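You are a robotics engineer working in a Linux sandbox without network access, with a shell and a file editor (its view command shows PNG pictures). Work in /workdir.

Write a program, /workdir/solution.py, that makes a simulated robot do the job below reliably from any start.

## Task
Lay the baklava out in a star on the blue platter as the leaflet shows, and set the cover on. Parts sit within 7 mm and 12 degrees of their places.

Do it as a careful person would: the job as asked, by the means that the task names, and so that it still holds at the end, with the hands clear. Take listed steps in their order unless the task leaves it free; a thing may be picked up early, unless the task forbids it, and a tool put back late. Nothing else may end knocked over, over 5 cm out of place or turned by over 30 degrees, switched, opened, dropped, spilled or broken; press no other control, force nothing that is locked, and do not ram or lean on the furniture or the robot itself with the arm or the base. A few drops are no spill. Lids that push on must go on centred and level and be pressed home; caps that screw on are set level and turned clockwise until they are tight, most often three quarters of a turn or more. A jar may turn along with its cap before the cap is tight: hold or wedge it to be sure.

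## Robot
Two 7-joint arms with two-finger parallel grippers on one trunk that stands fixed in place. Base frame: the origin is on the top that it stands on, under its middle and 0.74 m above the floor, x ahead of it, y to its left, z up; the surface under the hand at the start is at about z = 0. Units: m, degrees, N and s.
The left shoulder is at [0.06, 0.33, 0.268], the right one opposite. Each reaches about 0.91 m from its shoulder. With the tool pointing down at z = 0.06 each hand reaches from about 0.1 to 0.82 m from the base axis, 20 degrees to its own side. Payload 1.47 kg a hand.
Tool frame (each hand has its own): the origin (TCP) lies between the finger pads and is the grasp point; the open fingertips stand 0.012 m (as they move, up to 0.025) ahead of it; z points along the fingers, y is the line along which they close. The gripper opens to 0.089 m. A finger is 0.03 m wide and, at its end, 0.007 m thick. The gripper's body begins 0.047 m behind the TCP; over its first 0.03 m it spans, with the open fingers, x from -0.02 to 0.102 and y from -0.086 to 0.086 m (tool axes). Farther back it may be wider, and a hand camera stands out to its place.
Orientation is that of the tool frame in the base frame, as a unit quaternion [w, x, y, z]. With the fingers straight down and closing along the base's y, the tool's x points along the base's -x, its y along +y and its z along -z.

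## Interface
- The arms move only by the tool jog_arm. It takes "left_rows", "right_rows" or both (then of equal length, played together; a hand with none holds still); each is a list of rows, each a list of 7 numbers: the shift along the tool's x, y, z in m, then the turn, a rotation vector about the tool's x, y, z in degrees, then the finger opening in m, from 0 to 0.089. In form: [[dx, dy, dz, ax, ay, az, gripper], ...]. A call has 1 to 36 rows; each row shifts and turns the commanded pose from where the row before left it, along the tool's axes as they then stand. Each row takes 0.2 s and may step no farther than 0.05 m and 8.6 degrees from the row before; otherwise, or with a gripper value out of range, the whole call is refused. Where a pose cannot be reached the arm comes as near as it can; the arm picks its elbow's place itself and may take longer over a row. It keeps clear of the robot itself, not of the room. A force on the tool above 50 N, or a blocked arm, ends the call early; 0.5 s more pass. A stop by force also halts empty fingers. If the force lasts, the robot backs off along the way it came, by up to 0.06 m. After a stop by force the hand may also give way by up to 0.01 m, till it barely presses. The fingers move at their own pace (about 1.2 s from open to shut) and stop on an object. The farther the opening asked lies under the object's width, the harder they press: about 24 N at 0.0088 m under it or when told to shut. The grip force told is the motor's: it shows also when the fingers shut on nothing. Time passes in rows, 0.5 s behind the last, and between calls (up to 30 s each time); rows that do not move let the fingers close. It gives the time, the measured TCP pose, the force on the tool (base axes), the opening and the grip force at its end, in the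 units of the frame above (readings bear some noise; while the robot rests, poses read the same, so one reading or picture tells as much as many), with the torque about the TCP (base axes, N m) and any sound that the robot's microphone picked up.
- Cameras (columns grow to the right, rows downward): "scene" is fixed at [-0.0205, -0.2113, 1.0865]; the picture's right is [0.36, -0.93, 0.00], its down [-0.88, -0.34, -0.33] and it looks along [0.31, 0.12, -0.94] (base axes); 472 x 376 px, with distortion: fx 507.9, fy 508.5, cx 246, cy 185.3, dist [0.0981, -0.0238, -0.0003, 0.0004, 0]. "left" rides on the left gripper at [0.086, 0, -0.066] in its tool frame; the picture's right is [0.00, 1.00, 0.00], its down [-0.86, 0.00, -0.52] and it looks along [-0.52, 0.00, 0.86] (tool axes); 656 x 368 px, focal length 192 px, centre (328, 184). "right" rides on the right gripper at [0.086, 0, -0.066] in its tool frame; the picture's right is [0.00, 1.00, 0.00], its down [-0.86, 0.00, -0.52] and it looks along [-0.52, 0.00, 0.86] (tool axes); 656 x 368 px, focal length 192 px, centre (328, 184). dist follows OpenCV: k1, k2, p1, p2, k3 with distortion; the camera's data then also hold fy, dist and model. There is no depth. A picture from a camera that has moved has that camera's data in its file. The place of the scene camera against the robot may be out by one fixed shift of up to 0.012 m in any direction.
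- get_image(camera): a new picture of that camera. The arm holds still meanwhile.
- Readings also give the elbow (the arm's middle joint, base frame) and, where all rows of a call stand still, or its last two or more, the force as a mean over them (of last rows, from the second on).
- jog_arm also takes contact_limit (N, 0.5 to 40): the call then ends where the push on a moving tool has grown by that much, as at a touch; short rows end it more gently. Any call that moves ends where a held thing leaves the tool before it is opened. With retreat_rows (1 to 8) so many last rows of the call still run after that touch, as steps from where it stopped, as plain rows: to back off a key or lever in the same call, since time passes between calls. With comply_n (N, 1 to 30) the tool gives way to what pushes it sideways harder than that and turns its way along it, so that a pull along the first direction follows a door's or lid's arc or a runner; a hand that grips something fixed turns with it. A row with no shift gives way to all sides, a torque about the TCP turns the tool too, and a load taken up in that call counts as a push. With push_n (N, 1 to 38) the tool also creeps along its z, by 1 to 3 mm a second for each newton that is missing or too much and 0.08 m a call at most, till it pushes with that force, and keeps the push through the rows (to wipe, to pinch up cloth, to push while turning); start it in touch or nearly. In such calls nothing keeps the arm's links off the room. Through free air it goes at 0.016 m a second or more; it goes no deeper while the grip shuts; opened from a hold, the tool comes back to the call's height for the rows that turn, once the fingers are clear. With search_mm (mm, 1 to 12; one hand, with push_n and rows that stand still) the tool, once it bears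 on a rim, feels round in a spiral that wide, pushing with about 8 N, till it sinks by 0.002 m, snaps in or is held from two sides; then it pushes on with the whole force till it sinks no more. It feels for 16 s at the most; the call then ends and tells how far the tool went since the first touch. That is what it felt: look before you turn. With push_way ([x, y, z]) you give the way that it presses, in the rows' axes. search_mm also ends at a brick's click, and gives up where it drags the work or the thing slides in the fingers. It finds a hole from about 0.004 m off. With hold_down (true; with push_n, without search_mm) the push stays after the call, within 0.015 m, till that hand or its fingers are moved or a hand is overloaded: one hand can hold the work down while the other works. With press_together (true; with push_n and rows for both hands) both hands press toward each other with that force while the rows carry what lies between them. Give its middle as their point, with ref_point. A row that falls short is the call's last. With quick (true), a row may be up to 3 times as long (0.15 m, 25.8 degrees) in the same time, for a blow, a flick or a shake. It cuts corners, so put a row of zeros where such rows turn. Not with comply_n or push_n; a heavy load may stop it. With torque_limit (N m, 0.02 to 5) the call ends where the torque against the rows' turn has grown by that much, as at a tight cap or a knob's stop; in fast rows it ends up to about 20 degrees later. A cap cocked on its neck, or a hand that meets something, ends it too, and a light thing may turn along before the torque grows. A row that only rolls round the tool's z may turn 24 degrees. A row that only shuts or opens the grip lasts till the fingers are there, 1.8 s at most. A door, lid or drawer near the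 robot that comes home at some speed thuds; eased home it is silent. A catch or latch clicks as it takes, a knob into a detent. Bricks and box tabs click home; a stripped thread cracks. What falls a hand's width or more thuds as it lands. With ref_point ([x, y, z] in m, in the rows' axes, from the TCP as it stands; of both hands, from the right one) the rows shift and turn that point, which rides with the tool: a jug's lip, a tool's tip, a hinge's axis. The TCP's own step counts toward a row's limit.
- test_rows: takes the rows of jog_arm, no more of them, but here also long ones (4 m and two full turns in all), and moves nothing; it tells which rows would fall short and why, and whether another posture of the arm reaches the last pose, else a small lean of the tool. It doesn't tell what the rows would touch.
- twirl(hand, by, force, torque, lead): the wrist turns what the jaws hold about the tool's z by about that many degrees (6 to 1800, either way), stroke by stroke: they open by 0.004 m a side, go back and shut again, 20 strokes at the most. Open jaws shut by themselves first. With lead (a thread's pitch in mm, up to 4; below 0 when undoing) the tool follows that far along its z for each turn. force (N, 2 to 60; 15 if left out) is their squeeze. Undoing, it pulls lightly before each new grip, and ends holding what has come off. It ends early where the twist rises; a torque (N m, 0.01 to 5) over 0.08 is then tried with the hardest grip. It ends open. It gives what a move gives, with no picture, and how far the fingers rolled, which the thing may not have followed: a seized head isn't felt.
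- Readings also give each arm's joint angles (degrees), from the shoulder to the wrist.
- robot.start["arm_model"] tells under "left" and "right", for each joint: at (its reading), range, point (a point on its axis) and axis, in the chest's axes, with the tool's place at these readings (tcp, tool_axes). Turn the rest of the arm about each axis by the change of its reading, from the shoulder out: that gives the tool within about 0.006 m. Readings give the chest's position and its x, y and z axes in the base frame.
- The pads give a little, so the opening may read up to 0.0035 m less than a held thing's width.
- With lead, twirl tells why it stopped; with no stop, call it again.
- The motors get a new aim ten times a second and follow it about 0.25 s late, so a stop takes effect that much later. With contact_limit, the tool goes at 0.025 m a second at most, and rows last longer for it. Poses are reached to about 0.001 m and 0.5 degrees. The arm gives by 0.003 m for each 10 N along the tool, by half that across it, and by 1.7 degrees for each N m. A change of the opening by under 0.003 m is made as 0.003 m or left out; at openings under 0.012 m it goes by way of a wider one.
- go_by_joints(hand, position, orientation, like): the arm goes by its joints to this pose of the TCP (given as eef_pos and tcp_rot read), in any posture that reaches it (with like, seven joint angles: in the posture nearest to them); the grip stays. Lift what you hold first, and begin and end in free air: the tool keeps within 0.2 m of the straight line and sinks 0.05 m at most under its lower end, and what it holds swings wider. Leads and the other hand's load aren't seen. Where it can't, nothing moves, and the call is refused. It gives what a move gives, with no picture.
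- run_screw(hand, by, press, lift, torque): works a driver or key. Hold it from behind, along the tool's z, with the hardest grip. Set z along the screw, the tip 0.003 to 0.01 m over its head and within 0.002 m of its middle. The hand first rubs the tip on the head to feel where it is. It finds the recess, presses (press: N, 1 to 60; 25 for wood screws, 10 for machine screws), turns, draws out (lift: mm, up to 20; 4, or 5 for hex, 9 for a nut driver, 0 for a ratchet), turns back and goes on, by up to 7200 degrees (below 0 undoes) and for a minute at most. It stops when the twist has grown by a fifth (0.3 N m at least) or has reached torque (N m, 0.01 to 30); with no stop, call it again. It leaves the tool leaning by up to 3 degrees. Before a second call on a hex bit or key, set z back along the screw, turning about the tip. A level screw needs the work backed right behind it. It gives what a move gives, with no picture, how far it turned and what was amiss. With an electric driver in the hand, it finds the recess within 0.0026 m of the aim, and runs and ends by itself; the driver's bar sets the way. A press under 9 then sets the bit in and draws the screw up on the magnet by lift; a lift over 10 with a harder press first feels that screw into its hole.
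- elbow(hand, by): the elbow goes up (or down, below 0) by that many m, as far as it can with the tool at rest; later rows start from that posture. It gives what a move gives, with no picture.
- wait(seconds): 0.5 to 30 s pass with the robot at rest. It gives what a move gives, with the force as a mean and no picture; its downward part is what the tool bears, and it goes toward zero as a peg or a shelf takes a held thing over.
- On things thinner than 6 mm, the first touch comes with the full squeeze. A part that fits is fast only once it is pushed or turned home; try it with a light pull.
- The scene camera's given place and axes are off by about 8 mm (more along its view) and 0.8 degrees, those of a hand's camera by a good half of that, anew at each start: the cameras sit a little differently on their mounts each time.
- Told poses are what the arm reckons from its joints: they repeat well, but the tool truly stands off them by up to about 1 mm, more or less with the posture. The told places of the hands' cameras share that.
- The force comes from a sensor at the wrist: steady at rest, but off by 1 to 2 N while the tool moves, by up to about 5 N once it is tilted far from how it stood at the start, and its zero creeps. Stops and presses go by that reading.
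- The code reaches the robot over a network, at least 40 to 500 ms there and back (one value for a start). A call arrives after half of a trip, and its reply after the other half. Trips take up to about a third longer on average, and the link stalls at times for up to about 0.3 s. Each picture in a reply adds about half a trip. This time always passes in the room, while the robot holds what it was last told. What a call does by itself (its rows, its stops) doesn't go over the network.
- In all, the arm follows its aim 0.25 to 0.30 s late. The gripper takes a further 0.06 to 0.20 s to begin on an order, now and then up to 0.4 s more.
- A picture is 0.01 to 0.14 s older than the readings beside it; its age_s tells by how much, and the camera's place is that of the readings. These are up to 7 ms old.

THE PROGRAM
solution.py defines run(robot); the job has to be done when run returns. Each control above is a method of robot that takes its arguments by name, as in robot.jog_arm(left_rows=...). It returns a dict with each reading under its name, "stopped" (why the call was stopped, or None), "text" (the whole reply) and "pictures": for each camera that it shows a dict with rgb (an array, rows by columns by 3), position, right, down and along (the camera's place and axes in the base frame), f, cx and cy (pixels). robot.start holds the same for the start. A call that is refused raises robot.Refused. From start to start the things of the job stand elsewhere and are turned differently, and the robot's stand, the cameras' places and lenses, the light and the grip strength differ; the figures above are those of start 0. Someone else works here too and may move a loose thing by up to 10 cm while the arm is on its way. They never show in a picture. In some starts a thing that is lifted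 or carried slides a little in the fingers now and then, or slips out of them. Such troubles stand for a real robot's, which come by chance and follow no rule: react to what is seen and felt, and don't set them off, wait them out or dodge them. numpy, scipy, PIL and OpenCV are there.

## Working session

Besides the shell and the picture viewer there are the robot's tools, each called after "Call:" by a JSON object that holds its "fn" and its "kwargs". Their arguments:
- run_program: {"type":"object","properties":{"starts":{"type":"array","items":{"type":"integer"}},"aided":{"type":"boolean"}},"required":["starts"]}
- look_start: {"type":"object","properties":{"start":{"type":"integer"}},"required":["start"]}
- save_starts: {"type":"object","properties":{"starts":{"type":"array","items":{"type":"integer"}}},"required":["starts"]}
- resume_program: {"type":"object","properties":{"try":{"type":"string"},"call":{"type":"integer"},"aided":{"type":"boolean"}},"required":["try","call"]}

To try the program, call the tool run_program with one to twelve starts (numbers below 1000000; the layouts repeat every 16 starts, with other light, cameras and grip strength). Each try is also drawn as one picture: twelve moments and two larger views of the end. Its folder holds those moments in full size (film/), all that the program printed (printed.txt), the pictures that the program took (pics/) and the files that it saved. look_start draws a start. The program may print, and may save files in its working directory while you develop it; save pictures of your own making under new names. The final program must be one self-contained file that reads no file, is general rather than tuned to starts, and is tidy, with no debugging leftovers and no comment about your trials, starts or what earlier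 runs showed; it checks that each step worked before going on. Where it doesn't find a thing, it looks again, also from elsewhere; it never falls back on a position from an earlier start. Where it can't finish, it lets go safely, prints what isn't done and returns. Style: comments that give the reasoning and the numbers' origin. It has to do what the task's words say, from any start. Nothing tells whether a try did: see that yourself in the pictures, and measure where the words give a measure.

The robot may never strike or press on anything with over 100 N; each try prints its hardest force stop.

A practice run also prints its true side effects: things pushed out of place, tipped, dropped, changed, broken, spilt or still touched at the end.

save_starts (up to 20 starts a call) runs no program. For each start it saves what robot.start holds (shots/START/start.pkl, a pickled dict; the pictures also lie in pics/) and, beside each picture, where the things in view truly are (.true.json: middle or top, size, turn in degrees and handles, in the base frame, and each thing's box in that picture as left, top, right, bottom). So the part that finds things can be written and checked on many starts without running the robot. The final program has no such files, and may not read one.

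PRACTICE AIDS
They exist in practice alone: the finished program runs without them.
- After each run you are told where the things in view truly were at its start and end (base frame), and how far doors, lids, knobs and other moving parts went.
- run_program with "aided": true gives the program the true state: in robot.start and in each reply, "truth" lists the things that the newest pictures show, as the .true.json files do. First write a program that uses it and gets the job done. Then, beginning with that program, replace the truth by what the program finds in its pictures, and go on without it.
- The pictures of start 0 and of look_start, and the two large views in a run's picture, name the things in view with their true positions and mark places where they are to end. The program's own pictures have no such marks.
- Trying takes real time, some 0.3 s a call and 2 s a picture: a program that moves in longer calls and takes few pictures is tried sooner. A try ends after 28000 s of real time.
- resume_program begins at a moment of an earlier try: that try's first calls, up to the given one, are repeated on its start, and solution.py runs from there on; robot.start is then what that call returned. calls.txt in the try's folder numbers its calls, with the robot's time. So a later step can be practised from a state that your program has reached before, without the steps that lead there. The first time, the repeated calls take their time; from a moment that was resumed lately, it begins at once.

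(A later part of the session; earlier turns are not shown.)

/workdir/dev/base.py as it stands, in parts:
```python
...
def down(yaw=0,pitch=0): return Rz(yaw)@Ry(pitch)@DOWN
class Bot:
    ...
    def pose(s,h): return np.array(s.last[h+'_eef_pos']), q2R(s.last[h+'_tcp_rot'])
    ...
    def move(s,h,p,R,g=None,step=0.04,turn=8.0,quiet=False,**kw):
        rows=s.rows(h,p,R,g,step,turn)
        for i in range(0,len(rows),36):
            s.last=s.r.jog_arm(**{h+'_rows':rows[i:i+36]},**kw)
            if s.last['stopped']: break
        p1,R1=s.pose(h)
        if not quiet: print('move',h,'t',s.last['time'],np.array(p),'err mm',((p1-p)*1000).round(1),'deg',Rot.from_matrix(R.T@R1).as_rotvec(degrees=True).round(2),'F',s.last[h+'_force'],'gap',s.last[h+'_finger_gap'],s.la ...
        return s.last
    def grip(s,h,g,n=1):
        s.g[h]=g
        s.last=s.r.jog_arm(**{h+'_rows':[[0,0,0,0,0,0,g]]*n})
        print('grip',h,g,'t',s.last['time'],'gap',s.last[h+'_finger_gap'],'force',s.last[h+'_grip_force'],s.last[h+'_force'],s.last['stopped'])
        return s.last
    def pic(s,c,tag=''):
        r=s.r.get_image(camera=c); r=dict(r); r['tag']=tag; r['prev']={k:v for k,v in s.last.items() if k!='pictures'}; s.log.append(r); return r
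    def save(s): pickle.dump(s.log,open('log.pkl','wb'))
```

```bash
cd /workdir; ls runs; for d in runs/008* runs/009*; do echo $d; grep -v '^$' $d/printed.txt | cut -c1-170; done
```

```text
002_start0
003_start0
004_start0
005_start12
006_start12
007_start12
008_start0
008_start12
runs/008_start0
t 40.7 pistachio [  0.182   0.23  -51.      0.004   0.   ] left 0.45 [  0.1826   0.2259   0.0372  99.     -20.    ] [  0.324   -0.2018   0.0402  87.     -20.    ]
  grip 0.0336 3.7 [42.1, -25.1, 11.5, 175.6, -6.5, 46.9, -24.1]
  held err [-0.2  0.7] 0.0 [0.044 0.   ]
  touch 1.5 [0.1, 0.0, 0.7]
  placed err [-0.2 -0.3] 0.0 [0.007 0.   ]
t 61.7 pistachio [  0.207   0.074 -51.      0.004   0.   ] left 0.04 [ 0.207   0.074   0.0335 99.      0.    ] [  0.2531  -0.1514   0.0365 147.       0.    ]
  grip 0.0336 4.5 [41.6, -8.0, 20.1, 164.2, 8.0, 23.6, -26.7]
  held err [0.9 0.4] 0.0 [0.043 1.   ]
  touch 0.8 [0.1, 0.2, 0.6]
  placed err [-1.1  0.4] 0.0 [0.007 0.   ]
t 81.8 pistachio [  0.275   0.085 -51.      0.004   0.   ] left 0.05 [ 0.275   0.085   0.0335 99.      0.    ] [ 0.3287 -0.1129  0.0365 27.      0.    ]
  grip 0.0336 4.2 [33.1, -2.3, 16.0, 158.4, 1.7, 23.9, -33.5]
  held err [-0.7 -0.1] 0.0 [0.044 1.   ]
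  touch -0.1 [0.0, 0.1, 0.4]
  placed err [-0.7  0.9] 0.0 [0.007 0.   ]
t 100.5 pistachio [  0.195   0.152 -51.      0.004   0.   ] left 0.03 [ 0.195   0.152   0.0335 99.      0.    ] [ 0.2798 -0.1103  0.0365 87.      0.    ]
  MOVED piece [  0.195   0.152 -51.      0.004   0.   ] [  0.262   0.163 -51.      0.004   0.   ]
t 107.5 pistachio [  0.248   0.087 -50.      0.004   0.   ] left 0.0 [  0.248    0.087    0.0335 100.       0.    ] [ 0.2798 -0.1103  0.0365 87.      0.    ]
  grip 0.0336 3.7 [29.5, -5.9, 24.0, 162.0, 6.6, 23.4, -32.8]
  held err [ 0.2 -0.7] 0.0 [0.044 0.   ]
  touch 0.5 [-0.3, -0.1, 0.5]
  placed err [ 0.2 -0.7] 0.0 [0.007 0.   ]
t 125.2 pistachio [  0.262   0.163 -51.      0.004   0.   ] left 0.04 [ 0.262   0.163   0.0335 99.      0.    ] [  0.3509  -0.1566   0.0365 147.       0.    ]
  grip 0.0336 4.1 [25.9, -14.7, 16.9, 170.9, 11.2, 23.6, -48.9]
  held err [0.1 0.6] 0.0 [0.044 0.   ]
  touch 0.4 [0.2, -0.1, 0.6]
  placed err [0.1 0.6] 0.0 [0.007 0.   ]
t 144.9 pistachio [  0.249   0.241 -51.      0.004   0.   ] left 0.23 [  0.2509   0.2403   0.0357 159.     -10.    ] [  0.2752  -0.1972   0.0387  87.     -10.    ]
  grip 0.0336 4.7 [17.4, -18.8, 9.1, 172.0, 6.5, 36.7, -0.8]
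  held err [-1.3 -0.9] 0.0 [0.045 1.   ]
  touch -1.4 [0.3, 0.2, 0.7]
  placed err [-0.3 -0.9] 0.0 [0.007 0.   ]
t 166.9 walnut [  0.342   0.096 -51.      0.004   0.   ] left 0.0 [ 0.342   0.096   0.0335 99.      0.    ] [ 0.3768 -0.1159  0.0365 87.      0.    ]
  grip 0.0336 4.8 [18.1, 4.8, 20.8, 150.1, -4.0, 25.7, -38.8]
  held err [ 0.2 -0.1] 0.0 [0.044 0.   ]
  SHORT left [ 0.3768 -0.1159  0.0445 87.      0.    ] [0.3784, -0.1164, 0.0486] [33.0, 30.9, 23.2, 109.4, -16.6, 42.8, -27.6] None
  touch 12.9 [-0.1, -0.1, 2.8]
  placed err [ 1.2 -1.1] 0.0 [0.007 0.   ]
t 185.3 walnut [  0.329   0.174 -51.      0.004   0.   ] left 0.04 [ 0.329   0.174   0.0335 99.      0.    ] [  0.2976  -0.2379   0.0365 147.       0.    ]
  grip 0.0336 4.6 [14.8, -5.3, 16.1, 161.8, 2.9, 23.1, -53.0]
  held err [0.4 0.9] 0.0 [0.042 0.   ]
  touch 0.5 [-0.2, 0.2, 0.3]
  placed err [ 0.4 -0.1] 0.0 [0.007 0.   ]
t 207.8 walnut [  0.316   0.252 -51.      0.004   0.   ] left 0.05 [ 0.316   0.252   0.0335 99.      0.    ] [ 0.2316 -0.1083  0.0365 27.      0.    ]
  grip 0.0336 4.1 [16.6, -13.3, 0.4, 170.0, 0.1, 23.5, -63.8]
  held err [-2.6 -0.7] 0.0 [0.043 0.   ]
  touch 12.9 [0.2, 0.0, 2.7]
  placed err [-2.6 -0.7] 1.0 [0.007 0.   ]
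t 227.7 chocolate [  0.409   0.107 -51.      0.004   0.   ] left 0.03 [ 0.409   0.107   0.0335 99.      0.    ] [ 0.2272 -0.1921  0.0365 87.      0.    ]
  grip 0.0344 7.1 [25.7, 11.3, 6.6, 140.5, -3.2, 28.9, -46.1]
  held err [-0.2  0.1] 0.0 [0.042 0.   ]
  touch 11.2 [0.0, 0.0, 0.5]
  placed err [-0.2 -0.9] 0.0 [0.007 0.   ]
t 246.7 chocolate [  0.396   0.185 -51.      0.004   0.   ] left 0.04 [ 0.396   0.185   0.0335 99.      0.    ] [  0.3064  -0.0701   0.0365 147.       0.    ]
  grip 0.0344 4.6 [23.4, 4.1, -0.1, 150.2, -0.2, 25.7, -57.9]
  held err [0.6 0.1] 0.0 [0.043 0.   ]
  touch 0.7 [0.1, 0.0, 1.0]
  placed err [0.6 0.1] 0.0 [0.007 0.   ]
t 267.0 chocolate [  0.384   0.263 -51.      0.004   0.   ] left 0.05 [ 0.384   0.263   0.0335 99.      0.    ] [ 0.3724 -0.1997  0.0365 27.      0.    ]
  grip 0.0344 5.5 [25.9, -1.8, -14.5, 158.0, -1.1, 23.4, -68.3]
  held err [-1.4 -0.3] 0.0 [0.044 0.   ]
  touch -0.2 [-0.2, -0.8, 0.4]
  placed err [-0.4 -0.3] 0.0 [0.007 0.   ]
  cover [array([ 0.305, -0.156, 27.   ,  0.051,  0.   ])] [array([  0.302,  -0.154, -93.   ,   0.   ,   0.   ])] 0.0295
  cover [array([ 0.303, -0.155, 27.   ,  0.007,  0.   ])] [array([  0.302,  -0.154, -93.   ,   0.   ,   0.   ])]
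runs/008_start12
t 46.5 pistachio [  0.179   0.339 -55.      0.004   0.   ] left 1.01 [  0.1827   0.3373   0.0372 155.     -20.    ] [  0.3675   0.0716   0.0402  93.     -20.    ]
  grip 0.0336 3.7 [-6.8, -35.8, 20.0, 181.1, 7.1, 52.8, -22.5]
  held err [0.8 0.3] 0.0 [0.043 0.   ]
  touch 1.0 [-0.5, 0.0, 0.1]
  placed err [0.8 1.3] 0.0 [0.007 0.   ]
t 68.9 pistachio [  0.186   0.26  -55.      0.004   0.   ] left 0.54 [  0.1897   0.2583   0.0372 155.     -20.    ] [  0.2926   0.0272   0.0402  33.     -20.    ]
  grip 0.0336 4.2 [3.2, -27.4, 31.4, 174.9, 19.9, 51.1, -11.2]
  held err [-0.1 -0.4] 0.0 [0.044 0.   ]
  touch -0.6 [0.0, 0.0, -0.1]
  placed err [-0.1 -0.4] 0.0 [0.007 0.   ]
t 93.4 pistachio [  0.173   0.417 -55.      0.004   0.   ] left 0.74 [ 0.1725  0.423   0.0377 95.     30.    ] [ 0.3714 -0.0031  0.0407 93.     30.    ]
  grip 0.0336 5.0 [-27.0, -24.9, -41.5, 173.8, -0.8, 51.1, -146.5]
  held err [-0.7  0.1] 0.0 [0.042 0.   ]
  touch 1.4 [0.0, 0.4, 0.2]
  placed err [-0.7  0.1] 0.0 [0.007 0.   ]
t 118.8 pistachio [  0.247   0.344 -55.      0.004   0.   ] left 0.22 [  0.2489   0.3431   0.0357 155.     -10.    ] [  0.3229  -0.0137   0.0387  93.     -10.    ]
  grip 0.0336 4.4 [-6.6, -25.7, 8.1, 177.1, -0.7, 37.5, -24.0]
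  held err [-0.8 -0.3] 0.0 [0.045 0.   ]
  touch -0.8 [0.0, 0.0, 0.6]
  placed err [-0.8 -0.3] 0.0 [0.007 0.   ]
t 141.1 pistachio [  0.254   0.265 -55.      0.004   0.   ] left 0.17 [  0.2542   0.2629   0.0357  95.     -10.    ] [  0.3184   0.071    0.0387  93.     -10.    ]
  grip 0.0336 4.9 [11.0, -25.8, 19.3, 177.6, -0.6, 32.2, -56.6]
  held err [-0.3 -0.1] 0.0 [0.044 0.   ]
  touch 0.1 [-0.4, 0.0, 0.4]
  placed err [ 0.7 -0.1] 0.0 [0.007 0.   ]
t 160.4 pistachio [  0.241   0.423 -55.      0.004   0.   ] left 0.23 [ 0.2408  0.4251  0.0357 95.     10.    ] [  0.3921   0.0355   0.0387 153.      10.    ]
  grip 0.0336 4.9 [-13.7, -27.6, -28.8, 177.8, -8.4, 32.7, -116.9]
  held err [-0.9  0.4] 0.0 [0.042 0.   ]
  touch 10.1 [-1.2, 1.3, 2.7]
  placed err [0.1 0.4] -1.0 [0.007 0.   ]
t 183.1 walnut [  0.321   0.271 -55.      0.004   0.   ] left 0.0 [ 0.321   0.271   0.0335 95.      0.    ] [ 0.4154  0.0777  0.0365 93.      0.    ]
  grip 0.0336 4.8 [9.5, -13.8, 4.1, 169.9, 1.1, 24.3, -72.3]
  held err [-1.4 -0.7] 0.0 [0.041 0.   ]
  SHORT left [ 0.4154  0.0777  0.0445 93.      0.    ] [0.4158, 0.0784, 0.0485] [19.5, 12.5, 15.6, 135.6, -6.9, 32.9, -46.5] None
  touch 12.7 [-0.3, -0.1, 3.2]
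  placed err [-0.4 -0.7] 0.0 [0.007 0.   ]
t 202.0 walnut [  0.315   0.35  -55.      0.004   0.   ] left 0.04 [ 0.315   0.35    0.0335 95.      0.    ] [ 0.2702  0.0701  0.0365 33.      0.    ]
  grip 0.0336 4.5 [1.7, -15.8, -7.9, 172.4, -5.7, 23.3, -85.6]
  held err [-2.2 -1.1] 0.0 [0.043 0.   ]
  touch -0.2 [0.3, 0.2, 0.0]
  placed err [-1.2 -1.1] 0.0 [0.007 0.   ]
t 222.3 walnut [  0.308   0.428 -55.      0.004   0.   ] left 0.05 [ 0.308   0.428   0.0335 95.      0.    ] [  0.3494  -0.0519   0.0365 153.       0.    ]
  grip 0.0336 4.1 [-2.7, -13.3, -22.2, 169.3, -12.3, 23.8, -98.4]
  held err [-1.4 -0.1] 0.0 [0.044 0.   ]
  touch -0.5 [0.0, 0.0, 0.3]
  placed err [-2.4 -0.1] -1.0 [0.007 0.   ]
t 244.7 chocolate [  0.389   0.277 -55.      0.004   0.   ] left 0.0 [ 0.389   0.277   0.0335 95.      0.    ] [ 0.2746 -0.0137  0.0365 93.      0.    ]
  grip 0.0344 6.0 [7.4, -0.9, 1.8, 157.0, 0.9, 24.0, -76.5]
  held err [ 0.4 -0.3] 0.0 [0.045 0.   ]
  touch -0.3 [-0.2, 0.3, -0.1]
  placed err [-0.6 -0.3] 0.0 [0.007 0.   ]
t 265.9 chocolate [  0.383   0.355 -55.      0.004   0.   ] left 0.04 [ 0.383   0.355   0.0335 95.      0.    ] [ 0.4198 -0.0061  0.0365 33.      0.    ]
  grip 0.0344 5.0 [4.8, -2.7, -9.4, 158.6, -2.2, 24.2, -87.7]
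  held err [ 0.2 -0.9] 0.0 [0.042 0.   ]
  touch 1.8 [-0.3, -0.4, 0.9]
  placed err [0.2 0.1] 0.0 [0.007 0.   ]
t 287.2 chocolate [  0.376   0.434 -55.      0.004   0.   ] left 0.05 [ 0.376   0.434   0.0335 95.      0.    ] [  0.3406   0.1159   0.0365 153.       0.    ]
  grip 0.0312 0.1 [-3.4, -1.1, -15.0, 157.0, -0.9, 24.0, -102.6]
  LOST 0.0312 0.1 [  0.3406   0.1159   0.0735 153.       0.    ] None
  lies [   0.42    -0.006 -117.       0.007    0.   ]
t 303.8 chocolate [   0.42    -0.006 -117.       0.007    0.   ] left 0.05 [ 0.42   -0.006   0.0365 93.      0.    ] [ 0.3406  0.1159  0.0365 33.      0.    ]
  SHORT left [ 0.42   -0.006   0.0365 93.      0.    ] [0.4215, -0.0078, 0.0412] [19.5, 23.5, 23.7, 122.5, -15.3, 36.8, -33.2] None
  t 310.6 {'stopped in row 1 (left hand)': 'the held thing left the tool; the commanded pose is now the measured one'}
  grip 0.0356 2.2 [19.8, 23.6, 23.4, 122.4, -15.8, 36.9, -32.8]
  t 311.7 {'stopped in row 3 (left hand)': 'the held thing left the tool; the commanded pose is now the measured one'}
  SHORT left [ 0.42   -0.006   0.0765 93.      0.    ] [0.4203, -0.0058, 0.0592] [18.9, 20.9, 24.6, 122.6, -13.9, 39.2, -34.1] stopped in row 3 (left hand): the held thin
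  LOST 0.0321 0.2 [ 0.4203 -0.0058  0.0592 93.0001 -0.241 ] stopped in row 3 (left hand): the held thing left the tool; the commanded pose is now the measured one
  lies [   0.416   -0.006 -117.       0.007    0.   ]
t 314.0 chocolate [   0.416   -0.006 -117.       0.007    0.   ] left 0.04 [ 0.416  -0.006   0.0365 93.      0.    ] [ 0.3406  0.1159  0.0365 33.      0.    ]
  SHORT left [ 0.416  -0.006   0.0365 93.      0.    ] [0.4185, -0.0075, 0.041] [19.5, 23.2, 23.9, 123.1, -15.3, 36.5, -33.0] None
  grip 0.0368 5.1 [19.8, 23.1, 23.6, 123.5, -15.8, 35.9, -32.4]
  t 325.6 {'stopped in row 3 (left hand)': 'the held thing left the tool; the commanded pose is now the measured one'}
  SHORT left [ 0.416  -0.006   0.0765 93.      0.    ] [0.414, -0.0047, 0.0609] [18.6, 19.8, 25.2, 124.0, -13.4, 38.8, -34.1] stopped in row 3 (left hand): the held thing
  LOST 0.0321 0.2 [ 0.414  -0.0047  0.0609 92.9999 -0.1621] stopped in row 3 (left hand): the held thing left the tool; the commanded pose is now the measured one
  lies [   0.41    -0.005 -117.       0.007    0.   ]
t 327.4 chocolate [   0.41    -0.005 -117.       0.007    0.   ] left 0.04 [ 0.41   -0.005   0.0365 93.      0.    ] [ 0.3406  0.1159  0.0365 33.      0.    ]
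  SHORT left [ 0.41   -0.005   0.0365 93.      0.    ] [0.4114, -0.0061, 0.0418] [19.1, 22.3, 24.6, 124.3, -14.9, 36.3, -32.9] None
  grip 0.0528 17.1 [19.2, 22.1, 24.6, 124.3, -15.0, 36.4, -32.9]
  t 335.1 {'stopped in row 4 (left hand)': 'the held thing left the tool; the commanded pose is now the measured one'}
  SHORT left [ 0.41   -0.005   0.0765 93.      0.    ] [0.4088, -0.0037, 0.0707] [18.3, 17.6, 26.0, 125.1, -12.8, 39.3, -34.0] stopped in row 4 (left hand): the held thin
  LOST 0.0308 0.0 [ 0.4088 -0.0037  0.0707 92.9175 -0.1496] stopped in row 4 (left hand): the held thing left the tool; the commanded pose is now the measured one
  lies [   0.409   -0.004 -117.       0.007    0.   ]
t 336.8 chocolate [   0.409   -0.004 -117.       0.007    0.   ] left 0.04 [ 0.409  -0.004   0.0365 93.      0.    ] [ 0.3406  0.1159  0.0365 33.      0.    ]
  SHORT left [ 0.409  -0.004   0.0365 93.      0.    ] [0.4095, -0.0062, 0.0436] [18.8, 22.1, 25.1, 124.4, -14.4, 36.7, -33.5] None
  grip 0.054 15.1 [19.2, 21.9, 24.5, 124.9, -15.1, 35.7, -32.4]
  t 343.9 {'stopped in row 4 (left hand)': 'the held thing left the tool; the commanded pose is now the measured one'}
  SHORT left [ 0.409  -0.004   0.0765 93.      0.    ] [0.4082, -0.0024, 0.0608] [18.8, 18.5, 25.3, 125.9, -14.1, 37.4, -32.8] stopped in row 4 (left hand): the held thin
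  LOST 0.0304 0.0 [ 0.4082 -0.0024  0.0608 92.9997  0.0255] stopped in row 4 (left hand): the held thing left the tool; the commanded pose is now the measured one
  lies [   0.408   -0.002 -117.       0.007    0.   ]
t 346.2 chocolate [   0.408   -0.002 -117.       0.007    0.   ] left 0.04 [ 0.408  -0.002   0.0365 93.      0.    ] [ 0.3406  0.1159  0.0365 33.      0.    ]
  SHORT left [ 0.408  -0.002   0.0365 93.      0.    ] [0.4073, -0.0057, 0.0452] [18.6, 21.5, 25.3, 124.8, -14.4, 36.8, -33.2] None
  grip 0.0547 15.5 [19.0, 21.9, 24.8, 125.0, -15.2, 35.9, -32.4]
  t 353.4 {'stopped in row 4 (left hand)': 'the held thing left the tool; the commanded pose is now the measured one'}
  SHORT left [ 0.408  -0.002   0.0765 93.      0.    ] [0.4082, 0.0012, 0.066] [17.7, 17.6, 26.0, 126.1, -12.9, 38.3, -34.0] stopped in row 4 (left hand): the held thing 
  LOST 0.0312 0.0 [ 0.4082  0.0012  0.066  93.2407  0.0137] stopped in row 4 (left hand): the held thing left the tool; the commanded pose is now the measured one
  lies [   0.409    0.003 -116.       0.007    0.   ]
t 355.6 chocolate [   0.409    0.003 -116.       0.007    0.   ] left 0.04 [ 0.409   0.003   0.0365 94.      0.    ] [ 0.3406  0.1159  0.0365 33.      0.    ]
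  SHORT left [ 0.409   0.003   0.0365 94.      0.    ] [0.4089, 0.0, 0.0438] [17.9, 21.3, 25.3, 125.5, -14.0, 36.3, -33.1] None
  grip 0.0552 16.0 [18.3, 21.5, 24.8, 125.7, -14.7, 35.5, -32.5]
  t 362.8 {'stopped in row 3 (left hand)': 'the held thing left the tool; the commanded pose is now the measured one'}
  SHORT left [ 0.409   0.003   0.0765 94.      0.    ] [0.4083, 0.0047, 0.0586] [17.9, 18.2, 25.4, 126.8, -13.7, 37.2, -32.7] stopped in row 3 (left hand): the held thing
  LOST 0.0321 0.1 [ 0.4083  0.0047  0.0586 94.1345 -0.0605] stopped in row 3 (left hand): the held thing left the tool; the commanded pose is now the measured one
  lies [   0.407    0.005 -116.       0.007    0.   ]
t 364.5 chocolate [   0.407    0.005 -116.       0.007    0.   ] left 0.04 [ 0.407   0.005   0.0365 94.      0.    ] [ 0.3406  0.1159  0.0365 33.      0.    ]
  SHORT left [ 0.407   0.005   0.0365 94.      0.    ] [0.4072, 0.0024, 0.0438] [17.7, 20.8, 25.4, 126.3, -13.9, 35.8, -33.2] None
  grip 0.0547 15.2 [18.2, 21.0, 24.8, 126.5, -14.8, 35.1, -32.2]
  t 371.6 {'stopped in row 4 (left hand)': 'the held thing left the tool; the commanded pose is now the measured one'}
  SHORT left [ 0.407   0.005   0.0765 94.      0.    ] [0.4062, 0.0072, 0.066] [17.3, 16.7, 26.0, 127.3, -12.8, 38.1, -33.3] stopped in row 4 (left hand): the held thing 
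  LOST 0.0316 0.0 [ 0.4062  0.0072  0.066  94.2139 -0.2999] stopped in row 4 (left hand): the held thing left the tool; the commanded pose is now the measured one
  lies [   0.409    0.009 -115.       0.007    0.   ]
t 373.4 chocolate [   0.409    0.009 -115.       0.007    0.   ] left 0.04 [ 0.409   0.009   0.0365 95.      0.    ] [ 0.3406  0.1159  0.0365 33.      0.    ]
  SHORT left [ 0.409   0.009   0.0365 95.      0.    ] [0.4107, 0.0077, 0.0433] [17.1, 20.6, 25.2, 126.7, -13.4, 35.5, -33.5] None
  grip 0.054 15.0 [17.6, 20.7, 24.7, 126.8, -14.1, 35.2, -32.2]
  t 380.6 {'stopped in row 4 (left hand)': 'the held thing left the tool; the commanded pose is now the measured one'}
  SHORT left [ 0.409   0.009   0.0765 95.      0.    ] [0.4069, 0.0106, 0.065] [17.3, 16.7, 25.7, 127.4, -12.5, 38.2, -32.7] stopped in row 4 (left hand): the held thing 
  LOST 0.0321 0.1 [ 0.4069  0.0106  0.065  95.2691 -0.4707] stopped in row 4 (left hand): the held thing left the tool; the commanded pose is now the measured one
  lies [   0.409    0.013 -115.       0.007    0.   ]
  cover [array([  0.345,   0.032, -26.   ,   0.049,   0.   ])] [array([  0.345,   0.032, -87.   ,   0.   ,   0.   ])] 0.03
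  cover [array([  0.345,   0.033, -26.   ,   0.007,   0.   ])] [array([  0.345,   0.032, -87.   ,   0.   ,   0.   ])]
runs/009*grep: runs/009*/printed.txt: No such file or directory
```

```bash
cd /workdir; cat > dev/hist.py <<'EOF'
import pickle,sys,numpy as np
log,calls=pickle.load(open(sys.argv[1]+'/log.pkl','rb'))[:2]
t0,t1=float(sys.argv[2]),float(sys.argv[3]); name=sys.argv[4]; h=sys.argv[5] if len(sys.argv)>5 else 'left'
for c in calls:
    if t0<=c['time']<=t1: print(c['time'],c[h+'_eef_pos'],c[h+'_force'],c[h+'_finger_gap'],c[h+'_grip_force'],[(t['centre'],t['yaw'],t['tilt']) for t in c.get('truth',[]) if name in t['name']])
EOF
python3 dev/hist.py runs/008_start12 285 300 choc;python3 dev/hist.py runs/008_start0 97 110 pist
cat > dev/e6.py <<'EOF'
def run(robot):
    b=Bot(robot)
    b.move('left',[0.36,0.25,0.3],down(90))
    b.move('right',[0.36,-0.25,0.3],down(-90),g=0.034)
    b.move('right',[0.36,-0.25,0.3],down(-180))
    b.move('right',[0.36,-0.12,0.2],down(-270))
    R=down(90,70)
    for d in (0.2,0.15):
        cam=np.array([0.36,-0.12+d,0.2]); b.move('left',cam-R@[0.086,0,-0.066],R); b.pic('left')
    b.move('right',[0.36,-0.12,0.2],down(-180)); b.pic('left')
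    b.move('left',[0.36,0.3,0.3],down(90))
    h='right'
    # finger's back against the platter's outer wall, at several offsets
    c=np.array([0.302,-0.154]); a=np.radians(-63); n=np.array([np.cos(a),np.sin(a)]); R=down(-153)
    for off in (0.004,0.0065,0.008,0.0095,0.011,0.0125,0.014,0.0155,0.017):
        p=c+n*(0.1185+0.017+off)
        b.move(h,[*p,0.05],R,quiet=True); b.move(h,[*p,0.05],R,quiet=True)
        r=b.move(h,[*p,0.026],R,step=0.001,contact_limit=1.2,quiet=True); q=b.pose(h)[0]
        print(off,'true off',round((q[:2]-c)@n-0.1355,4),'depth',round(0.018-(q[2]-0.0245),4),r['right_force'],[t['centre'] for t in r['truth'] if 'sided' in t['name']])
    b.save()
EOF
cat dev/base.py dev/e6.py > solution.py
```

```text
285.8 [0.4198, -0.0064, 0.0732] [0.2, 0.3, -0.2] 0.0392 0.0 [([0.376, 0.434, 0.017], -55.0, 0), ([0.42, -0.006, 0.02], -117.0, 0), ([0.274, -0.014, 0.02], -57.0, 0)]
287.2 [0.4205, -0.0062, 0.1234] [0.4, 0.2, 0.3] 0.0601 0.1 [([0.376, 0.434, 0.017], -55.0, 0), ([0.42, -0.006, 0.02], -117.0, 0), ([0.274, -0.014, 0.02], -57.0, 0)]
291.9 [0.3765, 0.4346, 0.0942] [0.8, -0.1, -0.4] 0.05 0.0 [([0.376, 0.434, 0.017], -55.0, 0), ([0.42, -0.006, 0.02], -117.0, 0), ([0.274, -0.014, 0.02], -57.0, 0)]
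294.2 [0.3768, 0.4343, 0.034] [0.2, 0.4, 0.1] 0.05 0.1 [([0.324, 0.43, 0.021], -82.0, 90), ([0.42, -0.006, 0.02], -117.0, 0), ([0.274, -0.014, 0.02], -57.0, 0)]
295.8 [0.3766, 0.4343, 0.034] [-0.1, 0.2, 0.1] 0.0312 0.1 [([0.324, 0.43, 0.021], -82.0, 90), ([0.42, -0.006, 0.02], -117.0, 0), ([0.274, -0.014, 0.02], -57.0, 0)]
297.7 [0.376, 0.4343, 0.0748] [0.4, 0.1, -0.2] 0.0312 0.1 [([0.324, 0.43, 0.021], -82.0, 90), ([0.42, -0.006, 0.02], -117.0, 0), ([0.274, -0.014, 0.02], -57.0, 0)]
97.0 [0.3283, -0.1122, 0.0364] [0.0, 0.1, 0.4] 0.0336 4.9 [([0.324, -0.198, 0.02], -63.0, 0), ([0.195, 0.152, 0.017], -51.0, 0), ([0.252, -0.151, 0.02], -3.0, 0), ([0.249, 0.241, 0.017], -51.0, 0), ([0.262, 0.163, 0.017], -51.0, 0), ([0.328, -0.112, 0.02], -123.0, 0)]
98.1 [0.3283, -0.1121, 0.0363] [0.1, 0.0, 0.0] 0.0392 0.0 [([0.324, -0.198, 0.02], -63.0, 0), ([0.195, 0.152, 0.017], -51.0, 0), ([0.252, -0.151, 0.02], -3.0, 0), ([0.249, 0.241, 0.017], -51.0, 0), ([0.262, 0.163, 0.017], -51.0, 0), ([0.328, -0.112, 0.02], -123.0, 0)]
99.4 [0.3285, -0.1122, 0.0712] [0.2, -0.2, 0.0] 0.0392 0.1 [([0.324, -0.198, 0.02], -63.0, 0), ([0.195, 0.152, 0.017], -51.0, 0), ([0.252, -0.151, 0.02], -3.0, 0), ([0.249, 0.241, 0.017], -51.0, 0), ([0.262, 0.163, 0.017], -51.0, 0), ([0.328, -0.112, 0.02], -123.0, 0)]
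100.5 [0.3288, -0.1124, 0.1221] [0.2, -0.3, 0.3] 0.0601 0.1 [([0.324, -0.198, 0.02], -63.0, 0), ([0.195, 0.152, 0.017], -51.0, 0), ([0.252, -0.151, 0.02], -3.0, 0), ([0.249, 0.241, 0.017], -51.0, 0), ([0.262, 0.163, 0.017], -51.0, 0), ([0.328, -0.112, 0.02], -123.0, 0)]
104.3 [0.1957, 0.1519, 0.0929] [0.2, 0.1, 0.2] 0.05 0.1 [([0.324, -0.198, 0.02], -63.0, 0), ([0.248, 0.087, 0.017], -50.0, 0), ([0.252, -0.151, 0.02], -3.0, 0), ([0.249, 0.241, 0.017], -51.0, 0), ([0.262, 0.163, 0.017], -51.0, 0), ([0.328, -0.112, 0.02], -123.0, 0)]
105.7 [0.1956, 0.1522, 0.1338] [-0.1, -0.2, 0.3] 0.05 0.0 [([0.324, -0.198, 0.02], -63.0, 0), ([0.248, 0.087, 0.017], -50.0, 0), ([0.252, -0.151, 0.02], -3.0, 0), ([0.249, 0.241, 0.017], -51.0, 0), ([0.262, 0.163, 0.017], -51.0, 0), ([0.328, -0.112, 0.02], -123.0, 0)]
107.5 [0.3114, 0.1766, 0.2006] [0.0, -0.1, 0.1] 0.0888 0.0 [([0.324, -0.198, 0.02], -63.0, 0), ([0.248, 0.087, 0.017], -50.0, 0), ([0.252, -0.151, 0.02], -3.0, 0), ([0.249, 0.241, 0.017], -51.0, 0), ([0.262, 0.163, 0.017], -51.0, 0), ([0.328, -0.112, 0.02], -123.0, 0)]
```

Call:
{"fn": "run_program", "kwargs": {"starts": [0], "aided": true}}

```text
start 0: the program ran to its end; ended at 84 s after 38 calls; force stops 0; side effects: star platter is still touched; picture: runs/009_start0/film.png
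truly, at the start (base frame, m): six-sided platter middle [0.302, -0.154, 0.009], turned -93.0 degrees; pistachio baklava middle [0.182, 0.23, 0.017], turned -51.0 degrees; pistachio baklava middle [0.195, 0.152, 0.017], turned -51.0 degrees; pistachio baklava middle [0.207, 0.074, 0.017], turned -51.0 degrees; pistachio baklava middle [0.249, 0.241, 0.017], turned -51.0 degrees; pistachio baklava middle [0.262, 0.163, 0.017], turned -51.0 degrees; pistachio baklava middle [0.275, 0.085, 0.017], turned -51.0 degrees; walnut baklava middle [0.316, 0.252, 0.017], turned -51.0 degrees; chocolate baklava middle [0.384, 0.263, 0.017], turned -51.0 degrees; walnut baklava middle [0.329, 0.174, 0.017], turned -51.0 degrees; chocolate baklava middle [0.396, 0.185, 0.017], turned -51.0 degrees; walnut baklava middle [0.342, 0.096, 0.017], turned -51.0 degrees; chocolate baklava middle [0.409, 0.107, 0.017], turned -51.0 degrees; platter cover middle [0.245, -0.49, 0.042], turned 2.0 degrees; leaflet middle [0.593, -0.096, 0.133], turned -87.0 degrees; tea tin middle [0.59, 0.295, 0.058], turned -79.0 degrees
truly, at the end (base frame, m): six-sided platter middle [0.344, -0.227, 0.009], turned -93.0 degrees; pistachio baklava middle [0.182, 0.23, 0.017], turned -51.0 degrees; pistachio baklava middle [0.195, 0.152, 0.017], turned -51.0 degrees; pistachio baklava middle [0.207, 0.074, 0.017], turned -51.0 degrees; pistachio baklava middle [0.249, 0.241, 0.017], turned -51.0 degrees; pistachio baklava middle [0.262, 0.163, 0.017], turned -51.0 degrees; pistachio baklava middle [0.275, 0.085, 0.017], turned -51.0 degrees; walnut baklava middle [0.316, 0.252, 0.017], turned -51.0 degrees; chocolate baklava middle [0.384, 0.263, 0.017], turned -51.0 degrees; walnut baklava middle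 [0.329, 0.174, 0.017], turned -51.0 degrees; chocolate baklava middle [0.396, 0.185, 0.017], turned -51.0 degrees; walnut baklava middle [0.342, 0.096, 0.017], turned -51.0 degrees; chocolate baklava middle [0.409, 0.107, 0.017], turned -51.0 degrees; platter cover middle [0.245, -0.49, 0.042], turned 2.0 degrees; leaflet middle [0.593, -0.096, 0.133], turned -87.0 degrees; tea tin middle [0.59, 0.295, 0.058], turned -79.0 degrees
move left t 3.0 [0.36 0.25 0.3 ] err mm [-0.2  0.1  0.5] deg [ 0.16  0.16 -0.32] F [-0.2, 0.1, 0.1] gap 0.0888 0.1 [18.9, -33.5, -3.1, 135.3, -1.6, 78.0, -73.1] None []
move right t 6.2 [ 0.36 -0.25  0.3 ] err mm [-0.2  0.1 -0.4] deg [-0.16 -0.   -0.16] F [0.3, 0.4, -0.2] gap 0.034 0.1 [51.3, -38.6, -26.9, 134.8, -16.7, 80.8, -57.9] None []
move right t 9.3 [ 0.36 -0.25  0.3 ] err mm [ 0.3  0.3 -0.8] deg [ 0.11 -0.11  0.23] F [0.2, 0.1, -0.4] gap 0.034 0.0 [30.2, -33.9, -11.7, 135.1, -6.6, 78.4, 22.0] None []
move right t 12.4 [ 0.36 -0.12  0.2 ] err mm [-1.4  0.1 -0.2] deg [0.16 0.   0.16] F [0.0, -0.2, 0.2] gap 0.034 0.1 [17.4, -19.3, 16.6, 140.4, 6.3, 58.2, 119.9] None []
move left t 15.1 [0.36   0.0474 0.0966] err mm [-0.5  0.8 -0.9] deg [-0.18 -0.33 -0.03] F [0.1, -0.2, 0.3] gap 0.0888 0.1 [51.9, 12.0, -36.7, 151.8, 100.0, 72.5, -159.1] None []
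move left t 16.4 [ 0.36   -0.0026  0.0966] err mm [-0.4 -0.1 -0.3] deg [-0.11  0.19  0.02] F [0.1, -0.1, 0.7] gap 0.0888 0.0 [55.6, 13.9, -31.2, 148.7, 108.7, 69.5, -158.1] None []
move right t 19.8 [ 0.36 -0.12  0.2 ] err mm [0.7 0.1 0.7] deg [-0.11 -0.23 -0.11] F [0.2, 0.4, -0.2] gap 0.034 0.1 [31.7, -17.8, 3.0, 139.7, 1.2, 58.4, 33.8] None []
move left t 22.8 [0.36 0.3  0.3 ] err mm [ 0.8 -0.4  1.2] deg [ 0.16 -0.   -0.32] F [-0.2, 0.1, 0.5] gap 0.0888 0.0 [18.9, -35.7, -9.9, 136.1, -5.9, 79.2, -77.7] None []
0.004 true off 0.0036 depth 0.011 [0.3, -0.1, -0.1] [[0.344, -0.227, 0.009]]
0.0065 true off 0.0073 depth 0.0108 [-0.1, -0.2, 0.5] [[0.344, -0.227, 0.009]]
0.008 true off 0.0083 depth 0.011 [-0.2, -0.3, 0.6] [[0.344, -0.227, 0.009]]
0.0095 true off 0.0097 depth 0.0108 [-0.2, -0.2, 0.4] [[0.344, -0.227, 0.009]]
0.011 true off 0.0114 depth 0.011 [0.4, 0.4, 0.3] [[0.344, -0.227, 0.009]]
0.0125 true off 0.012 depth 0.0109 [0.0, 0.4, 0.7] [[0.344, -0.227, 0.009]]
0.014 true off 0.0137 depth 0.0109 [-0.1, 0.1, 0.9] [[0.344, -0.227, 0.009]]
0.0155 true off 0.0152 depth 0.0109 [0.0, 0.1, 0.3] [[0.344, -0.227, 0.009]]
0.017 true off 0.0166 depth 0.0108 [0.3, -0.1, 0.4] [[0.344, -0.227, 0.009]]
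```

```bash
cd /workdir; python3 -c "
import pickle,cv2,numpy as np
L=pickle.load(open('runs/009_start0/log.pkl','rb'))
out=[]
for k in (1,2):
  c=L[k]['pictures']['left']; p=np.array(L[k]['prev']['right_eef_pos'])
  u,v=np.meshgrid(np.arange(-400,400)*0.0002,0.09-np.arange(650)*0.0002)
  P=p+np.stack([u,u*0+0.015,v],-1)-c['position']; z=P@c['along']
  i=cv2.remap(c['rgb'],(c['cx']+c['f']*(P@c['right'])/z).astype('f4'),(c['cy']+c['f']*(P@c['down'])/z).astype('f4'),cv2.INTER_CUBIC)
  i=(255*(i/255.)**0.45).astype('u1'); i[::50,::5]=255; i[::5,::50]=255
  out.append(i)
cv2.imwrite('tmp/a.png',np.hstack(out)[...,::-1])
"
```

```text
(no output)
```

View /workdir/tmp/a.png

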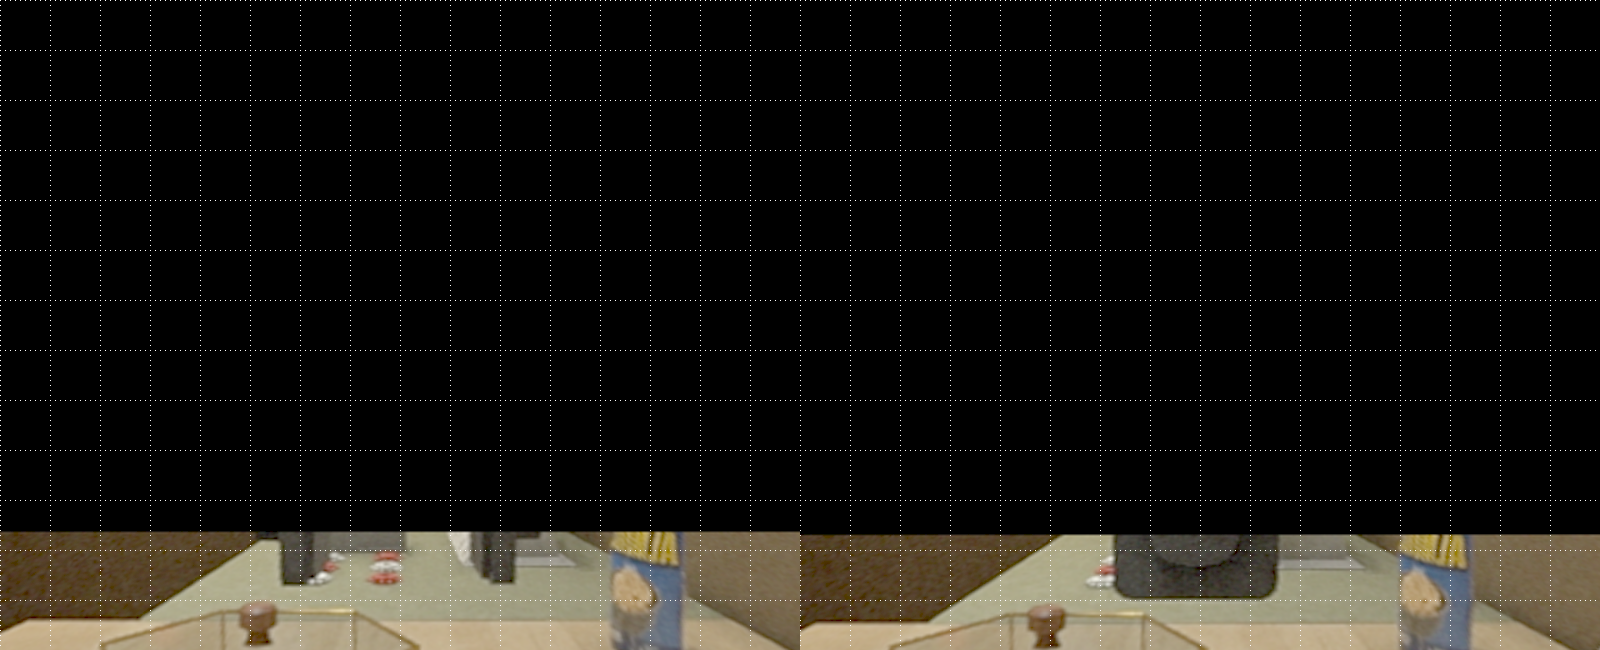

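```bash
cd /workdir; cat > dev/e7.py <<'EOF'
def run(robot):
    b=Bot(robot)
    b.move('left',[0.36,0.25,0.3],down(90))
    b.move('right',[0.36,-0.25,0.3],down(-90),g=0.034)
    b.move('right',[0.36,-0.25,0.3],down(-180))
    b.move('right',[0.36,-0.14,0.2],down(-270))
    R=down(90,95)
    for d,x in ((0.2,0.36),(0.15,0.385)):
        cam=np.array([x,-0.14+d,0.22]); b.move('left',cam-R@[0.086,0,-0.066],R); b.pic('left')
    b.move('right',[0.385,-0.16,0.2],down(-180)); b.pic('left')
    b.move('left',[0.36,0.25,0.25],down(90))
    b.move('right',[0.36,-0.5,0.25],down(-110))
    h='left'
    def show(tag,c):
        r=b.pic(h,tag); t=min([t for t in r['truth'] if t['name'].endswith('baklava')],key=lambda t:np.linalg.norm(np.array(t['centre'][:2])-c[:2])); print(tag,t); return t
    def push(c,yaw,zt):
        R=down(yaw); d=R[:,1]*1.0
        a=c-d*0.04; e=c+d*0.008
        b.move(h,[*a[:2],0.075],R,g=0.0,quiet=True); b.grip(h,0.0); b.move(h,[*a[:2],zt+0.0245],R,step=0.01,quiet=True); b.move(h,[*e[:2],zt+0.0245],R,step=0.004,quiet=True); b.move(h,[*e[:2],0.12],R,quiet=True); b.grip(h,0.089)
    c=np.array([0.342,0.096,0]); 
    b.move(h,[*c[:2],0.09],down(99),g=0.05); b.move(h,[*c[:2],0.0465],down(99),step=0.01); b.grip(h,0.0315,2); b.move(h,[*c[:2],0.085],down(99),step=0.01); show('shallow',c)
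    c=np.array([0.33,-0.14,0]); b.move(h,[*c[:2],0.085],down(99),step=0.03); show('carried',c)
    b.move(h,[*c[:2],0.05],down(99),step=0.01); b.grip(h,0.05); b.move(h,[*c[:2],0.1],down(99)); t=show('set',c)
    for i in range(2):
        c=np.array(t['centre']); push(c,99,t['foot_top_z'][1]-0.005); t=show('pushed',c)
    b.save()
EOF
cat dev/base.py dev/e7.py > solution.py
```

```text
(no output)
```

Call:
{"fn": "run_program", "kwargs": {"starts": [16], "aided": true}}

```text
start 16: the program ran to its end; ended at 67 s after 37 calls; force stops 0; side effects: none; picture: runs/010_start16/film.png
truly, at the start (base frame, m): six-sided platter middle [0.302, -0.154, 0.009], turned -93.0 degrees; pistachio baklava middle [0.182, 0.23, 0.017], turned -51.0 degrees; pistachio baklava middle [0.195, 0.152, 0.017], turned -51.0 degrees; pistachio baklava middle [0.207, 0.074, 0.017], turned -51.0 degrees; pistachio baklava middle [0.249, 0.241, 0.017], turned -51.0 degrees; pistachio baklava middle [0.262, 0.163, 0.017], turned -51.0 degrees; pistachio baklava middle [0.275, 0.085, 0.017], turned -51.0 degrees; walnut baklava middle [0.316, 0.252, 0.017], turned -51.0 degrees; chocolate baklava middle [0.384, 0.263, 0.017], turned -51.0 degrees; walnut baklava middle [0.329, 0.174, 0.017], turned -51.0 degrees; chocolate baklava middle [0.396, 0.185, 0.017], turned -51.0 degrees; walnut baklava middle [0.342, 0.096, 0.017], turned -51.0 degrees; chocolate baklava middle [0.409, 0.107, 0.017], turned -51.0 degrees; platter cover middle [0.245, -0.49, 0.042], turned 2.0 degrees; tea tin middle [0.59, 0.295, 0.058], turned -79.0 degrees; baklava tray middle [0.295, 0.168, 0.006], turned -81.0 degrees
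truly, at the end (base frame, m): six-sided platter middle [0.302, -0.154, 0.009], turned -93.0 degrees; pistachio baklava middle [0.182, 0.23, 0.017], turned -51.0 degrees; pistachio baklava middle [0.195, 0.152, 0.017], turned -51.0 degrees; pistachio baklava middle [0.207, 0.074, 0.017], turned -51.0 degrees; pistachio baklava middle [0.249, 0.241, 0.017], turned -51.0 degrees; pistachio baklava middle [0.262, 0.163, 0.017], turned -51.0 degrees; pistachio baklava middle [0.275, 0.085, 0.017], turned -51.0 degrees; walnut baklava middle [0.316, 0.252, 0.017], turned -51.0 degrees; chocolate baklava middle [0.384, 0.263, 0.017], turned -51.0 degrees; walnut baklava middle [0.329, 0.174, 0.017], turned -51.0 degrees; chocolate baklava middle [0.396, 0.185, 0.017], turned -51.0 degrees; walnut baklava middle [0.265, -0.153, 0.02], turned -51.0 degrees; chocolate baklava middle [0.409, 0.107, 0.017], turned -51.0 degrees; platter cover middle [0.245, -0.49, 0.042], turned 2.0 degrees; leaflet middle [0.593, -0.096, 0.133], turned -87.0 degrees; bag of almonds middle [0.593, -0.626, 0.095], turned -102.0 degrees
3 [0.36 0.25 0.25] err mm [0.5 0.  1.3] deg [-0.16  0.   -0.16] F [0.2, -0.2, 0.0] gap 0.089 0.2 [23.3, -32.7, -7.1, 142.5, -4.1, 70.1, -71.1] None []
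move right t 28.1 [ 0.36 -0.5   0.25] err mm [-0.4 -0.6 -0.4] deg [-0.13  0.19 -0.21] F [-0.2, -0.2, -0.1] gap 0.0336 0.0 [0.1, -28.3, -25.7, 137.4, -12.5, 69.0, -88.5] None []
move left t 30.5 [0.342 0.096 0.09 ] err mm [-0.2  0.2 -0.4] deg [ 0.09 -0.07  0.08] F [0.1, -0.1, 0.1] gap 0.0499 0.0 [30.7, -5.7, 9.1, 148.9, 1.3, 36.7, -42.3] None []
move left t 32.3 [0.342  0.096  0.0465] err mm [ 0.5 -0.5  0.1] deg [ 0.09 -0.07  0.08] F [0.3, -0.1, 0.1] gap 0.0499 0.1 [30.4, 1.8, 9.3, 150.2, -0.9, 28.1, -40.7] None []
grip left 0.0315 t 34.0 gap 0.0333 force 6.8 [0.1, 0.0, 0.5] None
move left t 35.6 [0.342 0.096 0.085] err mm [0.  0.3 0.2] deg [0.16 0.01 0.08] F [0.3, -0.1, -0.5] gap 0.0333 6.9 [30.4, -5.0, 9.4, 149.2, 1.2, 35.7, -42.2] None []
shallow {'name': 'walnut baklava', 'centre': [0.342, 0.096, 0.055], 'size': [0.066, 0.039, 0.026], 'yaw': -51.0, 'tilt': 0, 'foot_top_z': [0.042, 0.068]}
move left t 38.5 [ 0.33  -0.14   0.085] err mm [0.9 0.  0.4] deg [-0.17  0.15 -0.24] F [0.3, 0.0, -0.1] gap 0.0333 6.8 [44.5, 24.8, 16.8, 110.2, -9.4, 46.3, -14.4] None []
carried {'name': 'walnut baklava', 'centre': [0.33, -0.14, 0.056], 'size': [0.066, 0.039, 0.026], 'yaw': -51.0, 'tilt': 0, 'foot_top_z': [0.043, 0.069]}
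move left t 40.6 [ 0.33 -0.14  0.05] err mm [-0.3  0.3 -0.2] deg [-0.17  0.15 -0.24] F [0.3, -0.2, 0.0] gap 0.0333 6.7 [47.1, 28.2, 13.9, 111.4, -9.5, 41.3, -14.3] None []
grip left 0.05 t 42.0 gap 0.0496 force 0.0 [0.3, -0.3, 0.0] None
move left t 43.5 [ 0.33 -0.14  0.1 ] err mm [-0.2 -0.1  0.3] deg [0.16 0.01 0.24] F [0.7, -0.3, -0.1] gap 0.0496 0.0 [46.3, 23.1, 15.2, 109.7, -8.0, 48.2, -15.6] None []
set {'name': 'walnut baklava', 'centre': [0.329, -0.14, 0.02], 'size': [0.066, 0.039, 0.026], 'yaw': -51.0, 'tilt': 0, 'foot_top_z': [0.007, 0.033]}
grip left 0.0 t 46.1 gap 0.0 force 21.6 [0.0, -0.2, -0.1] None
grip left 0.089 t 54.5 gap 0.0883 force 0.2 [0.1, -0.2, 0.1] None
pushed {'name': 'walnut baklava', 'centre': [0.297, -0.146, 0.02], 'size': [0.066, 0.039, 0.026], 'yaw': -51.0, 'tilt': 0, 'foot_top_z': [0.007, 0.033]}
grip left 0.0 t 57.8 gap 0.0 force 15.8 [-0.1, -0.2, 0.0] None
grip left 0.089 t 66.2 gap 0.089 force 0.0 [0.2, -0.3, 0.3] None
pushed {'name': 'walnut baklava', 'centre': [0.265, -0.153, 0.02], 'size': [0.066, 0.039, 0.026], 'yaw': -51.0, 'tilt': 0, 'foot_top_z': [0.007, 0.033]}
```

```bash
cd /workdir; python3 -c "
import pickle,cv2,numpy as np
L=pickle.load(open('runs/010_start16/log.pkl','rb'))
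out=[]
for k,o in ((1,0.012),(2,0.026)):
  c=L[k]['pictures']['left']; p=np.array(L[k]['prev']['right_eef_pos'])
  u,v=np.meshgrid(np.arange(-400,400)*0.0002,0.09-np.arange(650)*0.0002)
  P=p+np.stack([u,u*0+o,v],-1)-c['position']; z=P@c['along']
  i=cv2.remap(c['rgb'],(c['cx']+c['f']*(P@c['right'])/z).astype('f4'),(c['cy']+c['f']*(P@c['down'])/z).astype('f4'),cv2.INTER_CUBIC)
  i=(255*(i/255.)**0.45).astype('u1'); i[::50,::5]=255; i[::5,::50]=255
  out.append(i)
cv2.imwrite('tmp/a.png',np.hstack(out)[...,::-1])
"; grep -v '^move' runs/010_start16/printed.txt
```

```text
grip left 0.0315 t 34.0 gap 0.0333 force 6.8 [0.1, 0.0, 0.5] None
shallow {'name': 'walnut baklava', 'centre': [0.342, 0.096, 0.055], 'size': [0.066, 0.039, 0.026], 'yaw': -51.0, 'tilt': 0, 'foot_top_z': [0.042, 0.068]}
carried {'name': 'walnut baklava', 'centre': [0.33, -0.14, 0.056], 'size': [0.066, 0.039, 0.026], 'yaw': -51.0, 'tilt': 0, 'foot_top_z': [0.043, 0.069]}
grip left 0.05 t 42.0 gap 0.0496 force 0.0 [0.3, -0.3, 0.0] None
set {'name': 'walnut baklava', 'centre': [0.329, -0.14, 0.02], 'size': [0.066, 0.039, 0.026], 'yaw': -51.0, 'tilt': 0, 'foot_top_z': [0.007, 0.033]}
grip left 0.0 t 46.1 gap 0.0 force 21.6 [0.0, -0.2, -0.1] None
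grip left 0.089 t 54.5 gap 0.0883 force 0.2 [0.1, -0.2, 0.1] None
pushed {'name': 'walnut baklava', 'centre': [0.297, -0.146, 0.02], 'size': [0.066, 0.039, 0.026], 'yaw': -51.0, 'tilt': 0, 'foot_top_z': [0.007, 0.033]}
grip left 0.0 t 57.8 gap 0.0 force 15.8 [-0.1, -0.2, 0.0] None
grip left 0.089 t 66.2 gap 0.089 force 0.0 [0.2, -0.3, 0.3] None
pushed {'name': 'walnut baklava', 'centre': [0.265, -0.153, 0.02], 'size': [0.066, 0.039, 0.026], 'yaw': -51.0, 'tilt': 0, 'foot_top_z': [0.007, 0.033]}
```

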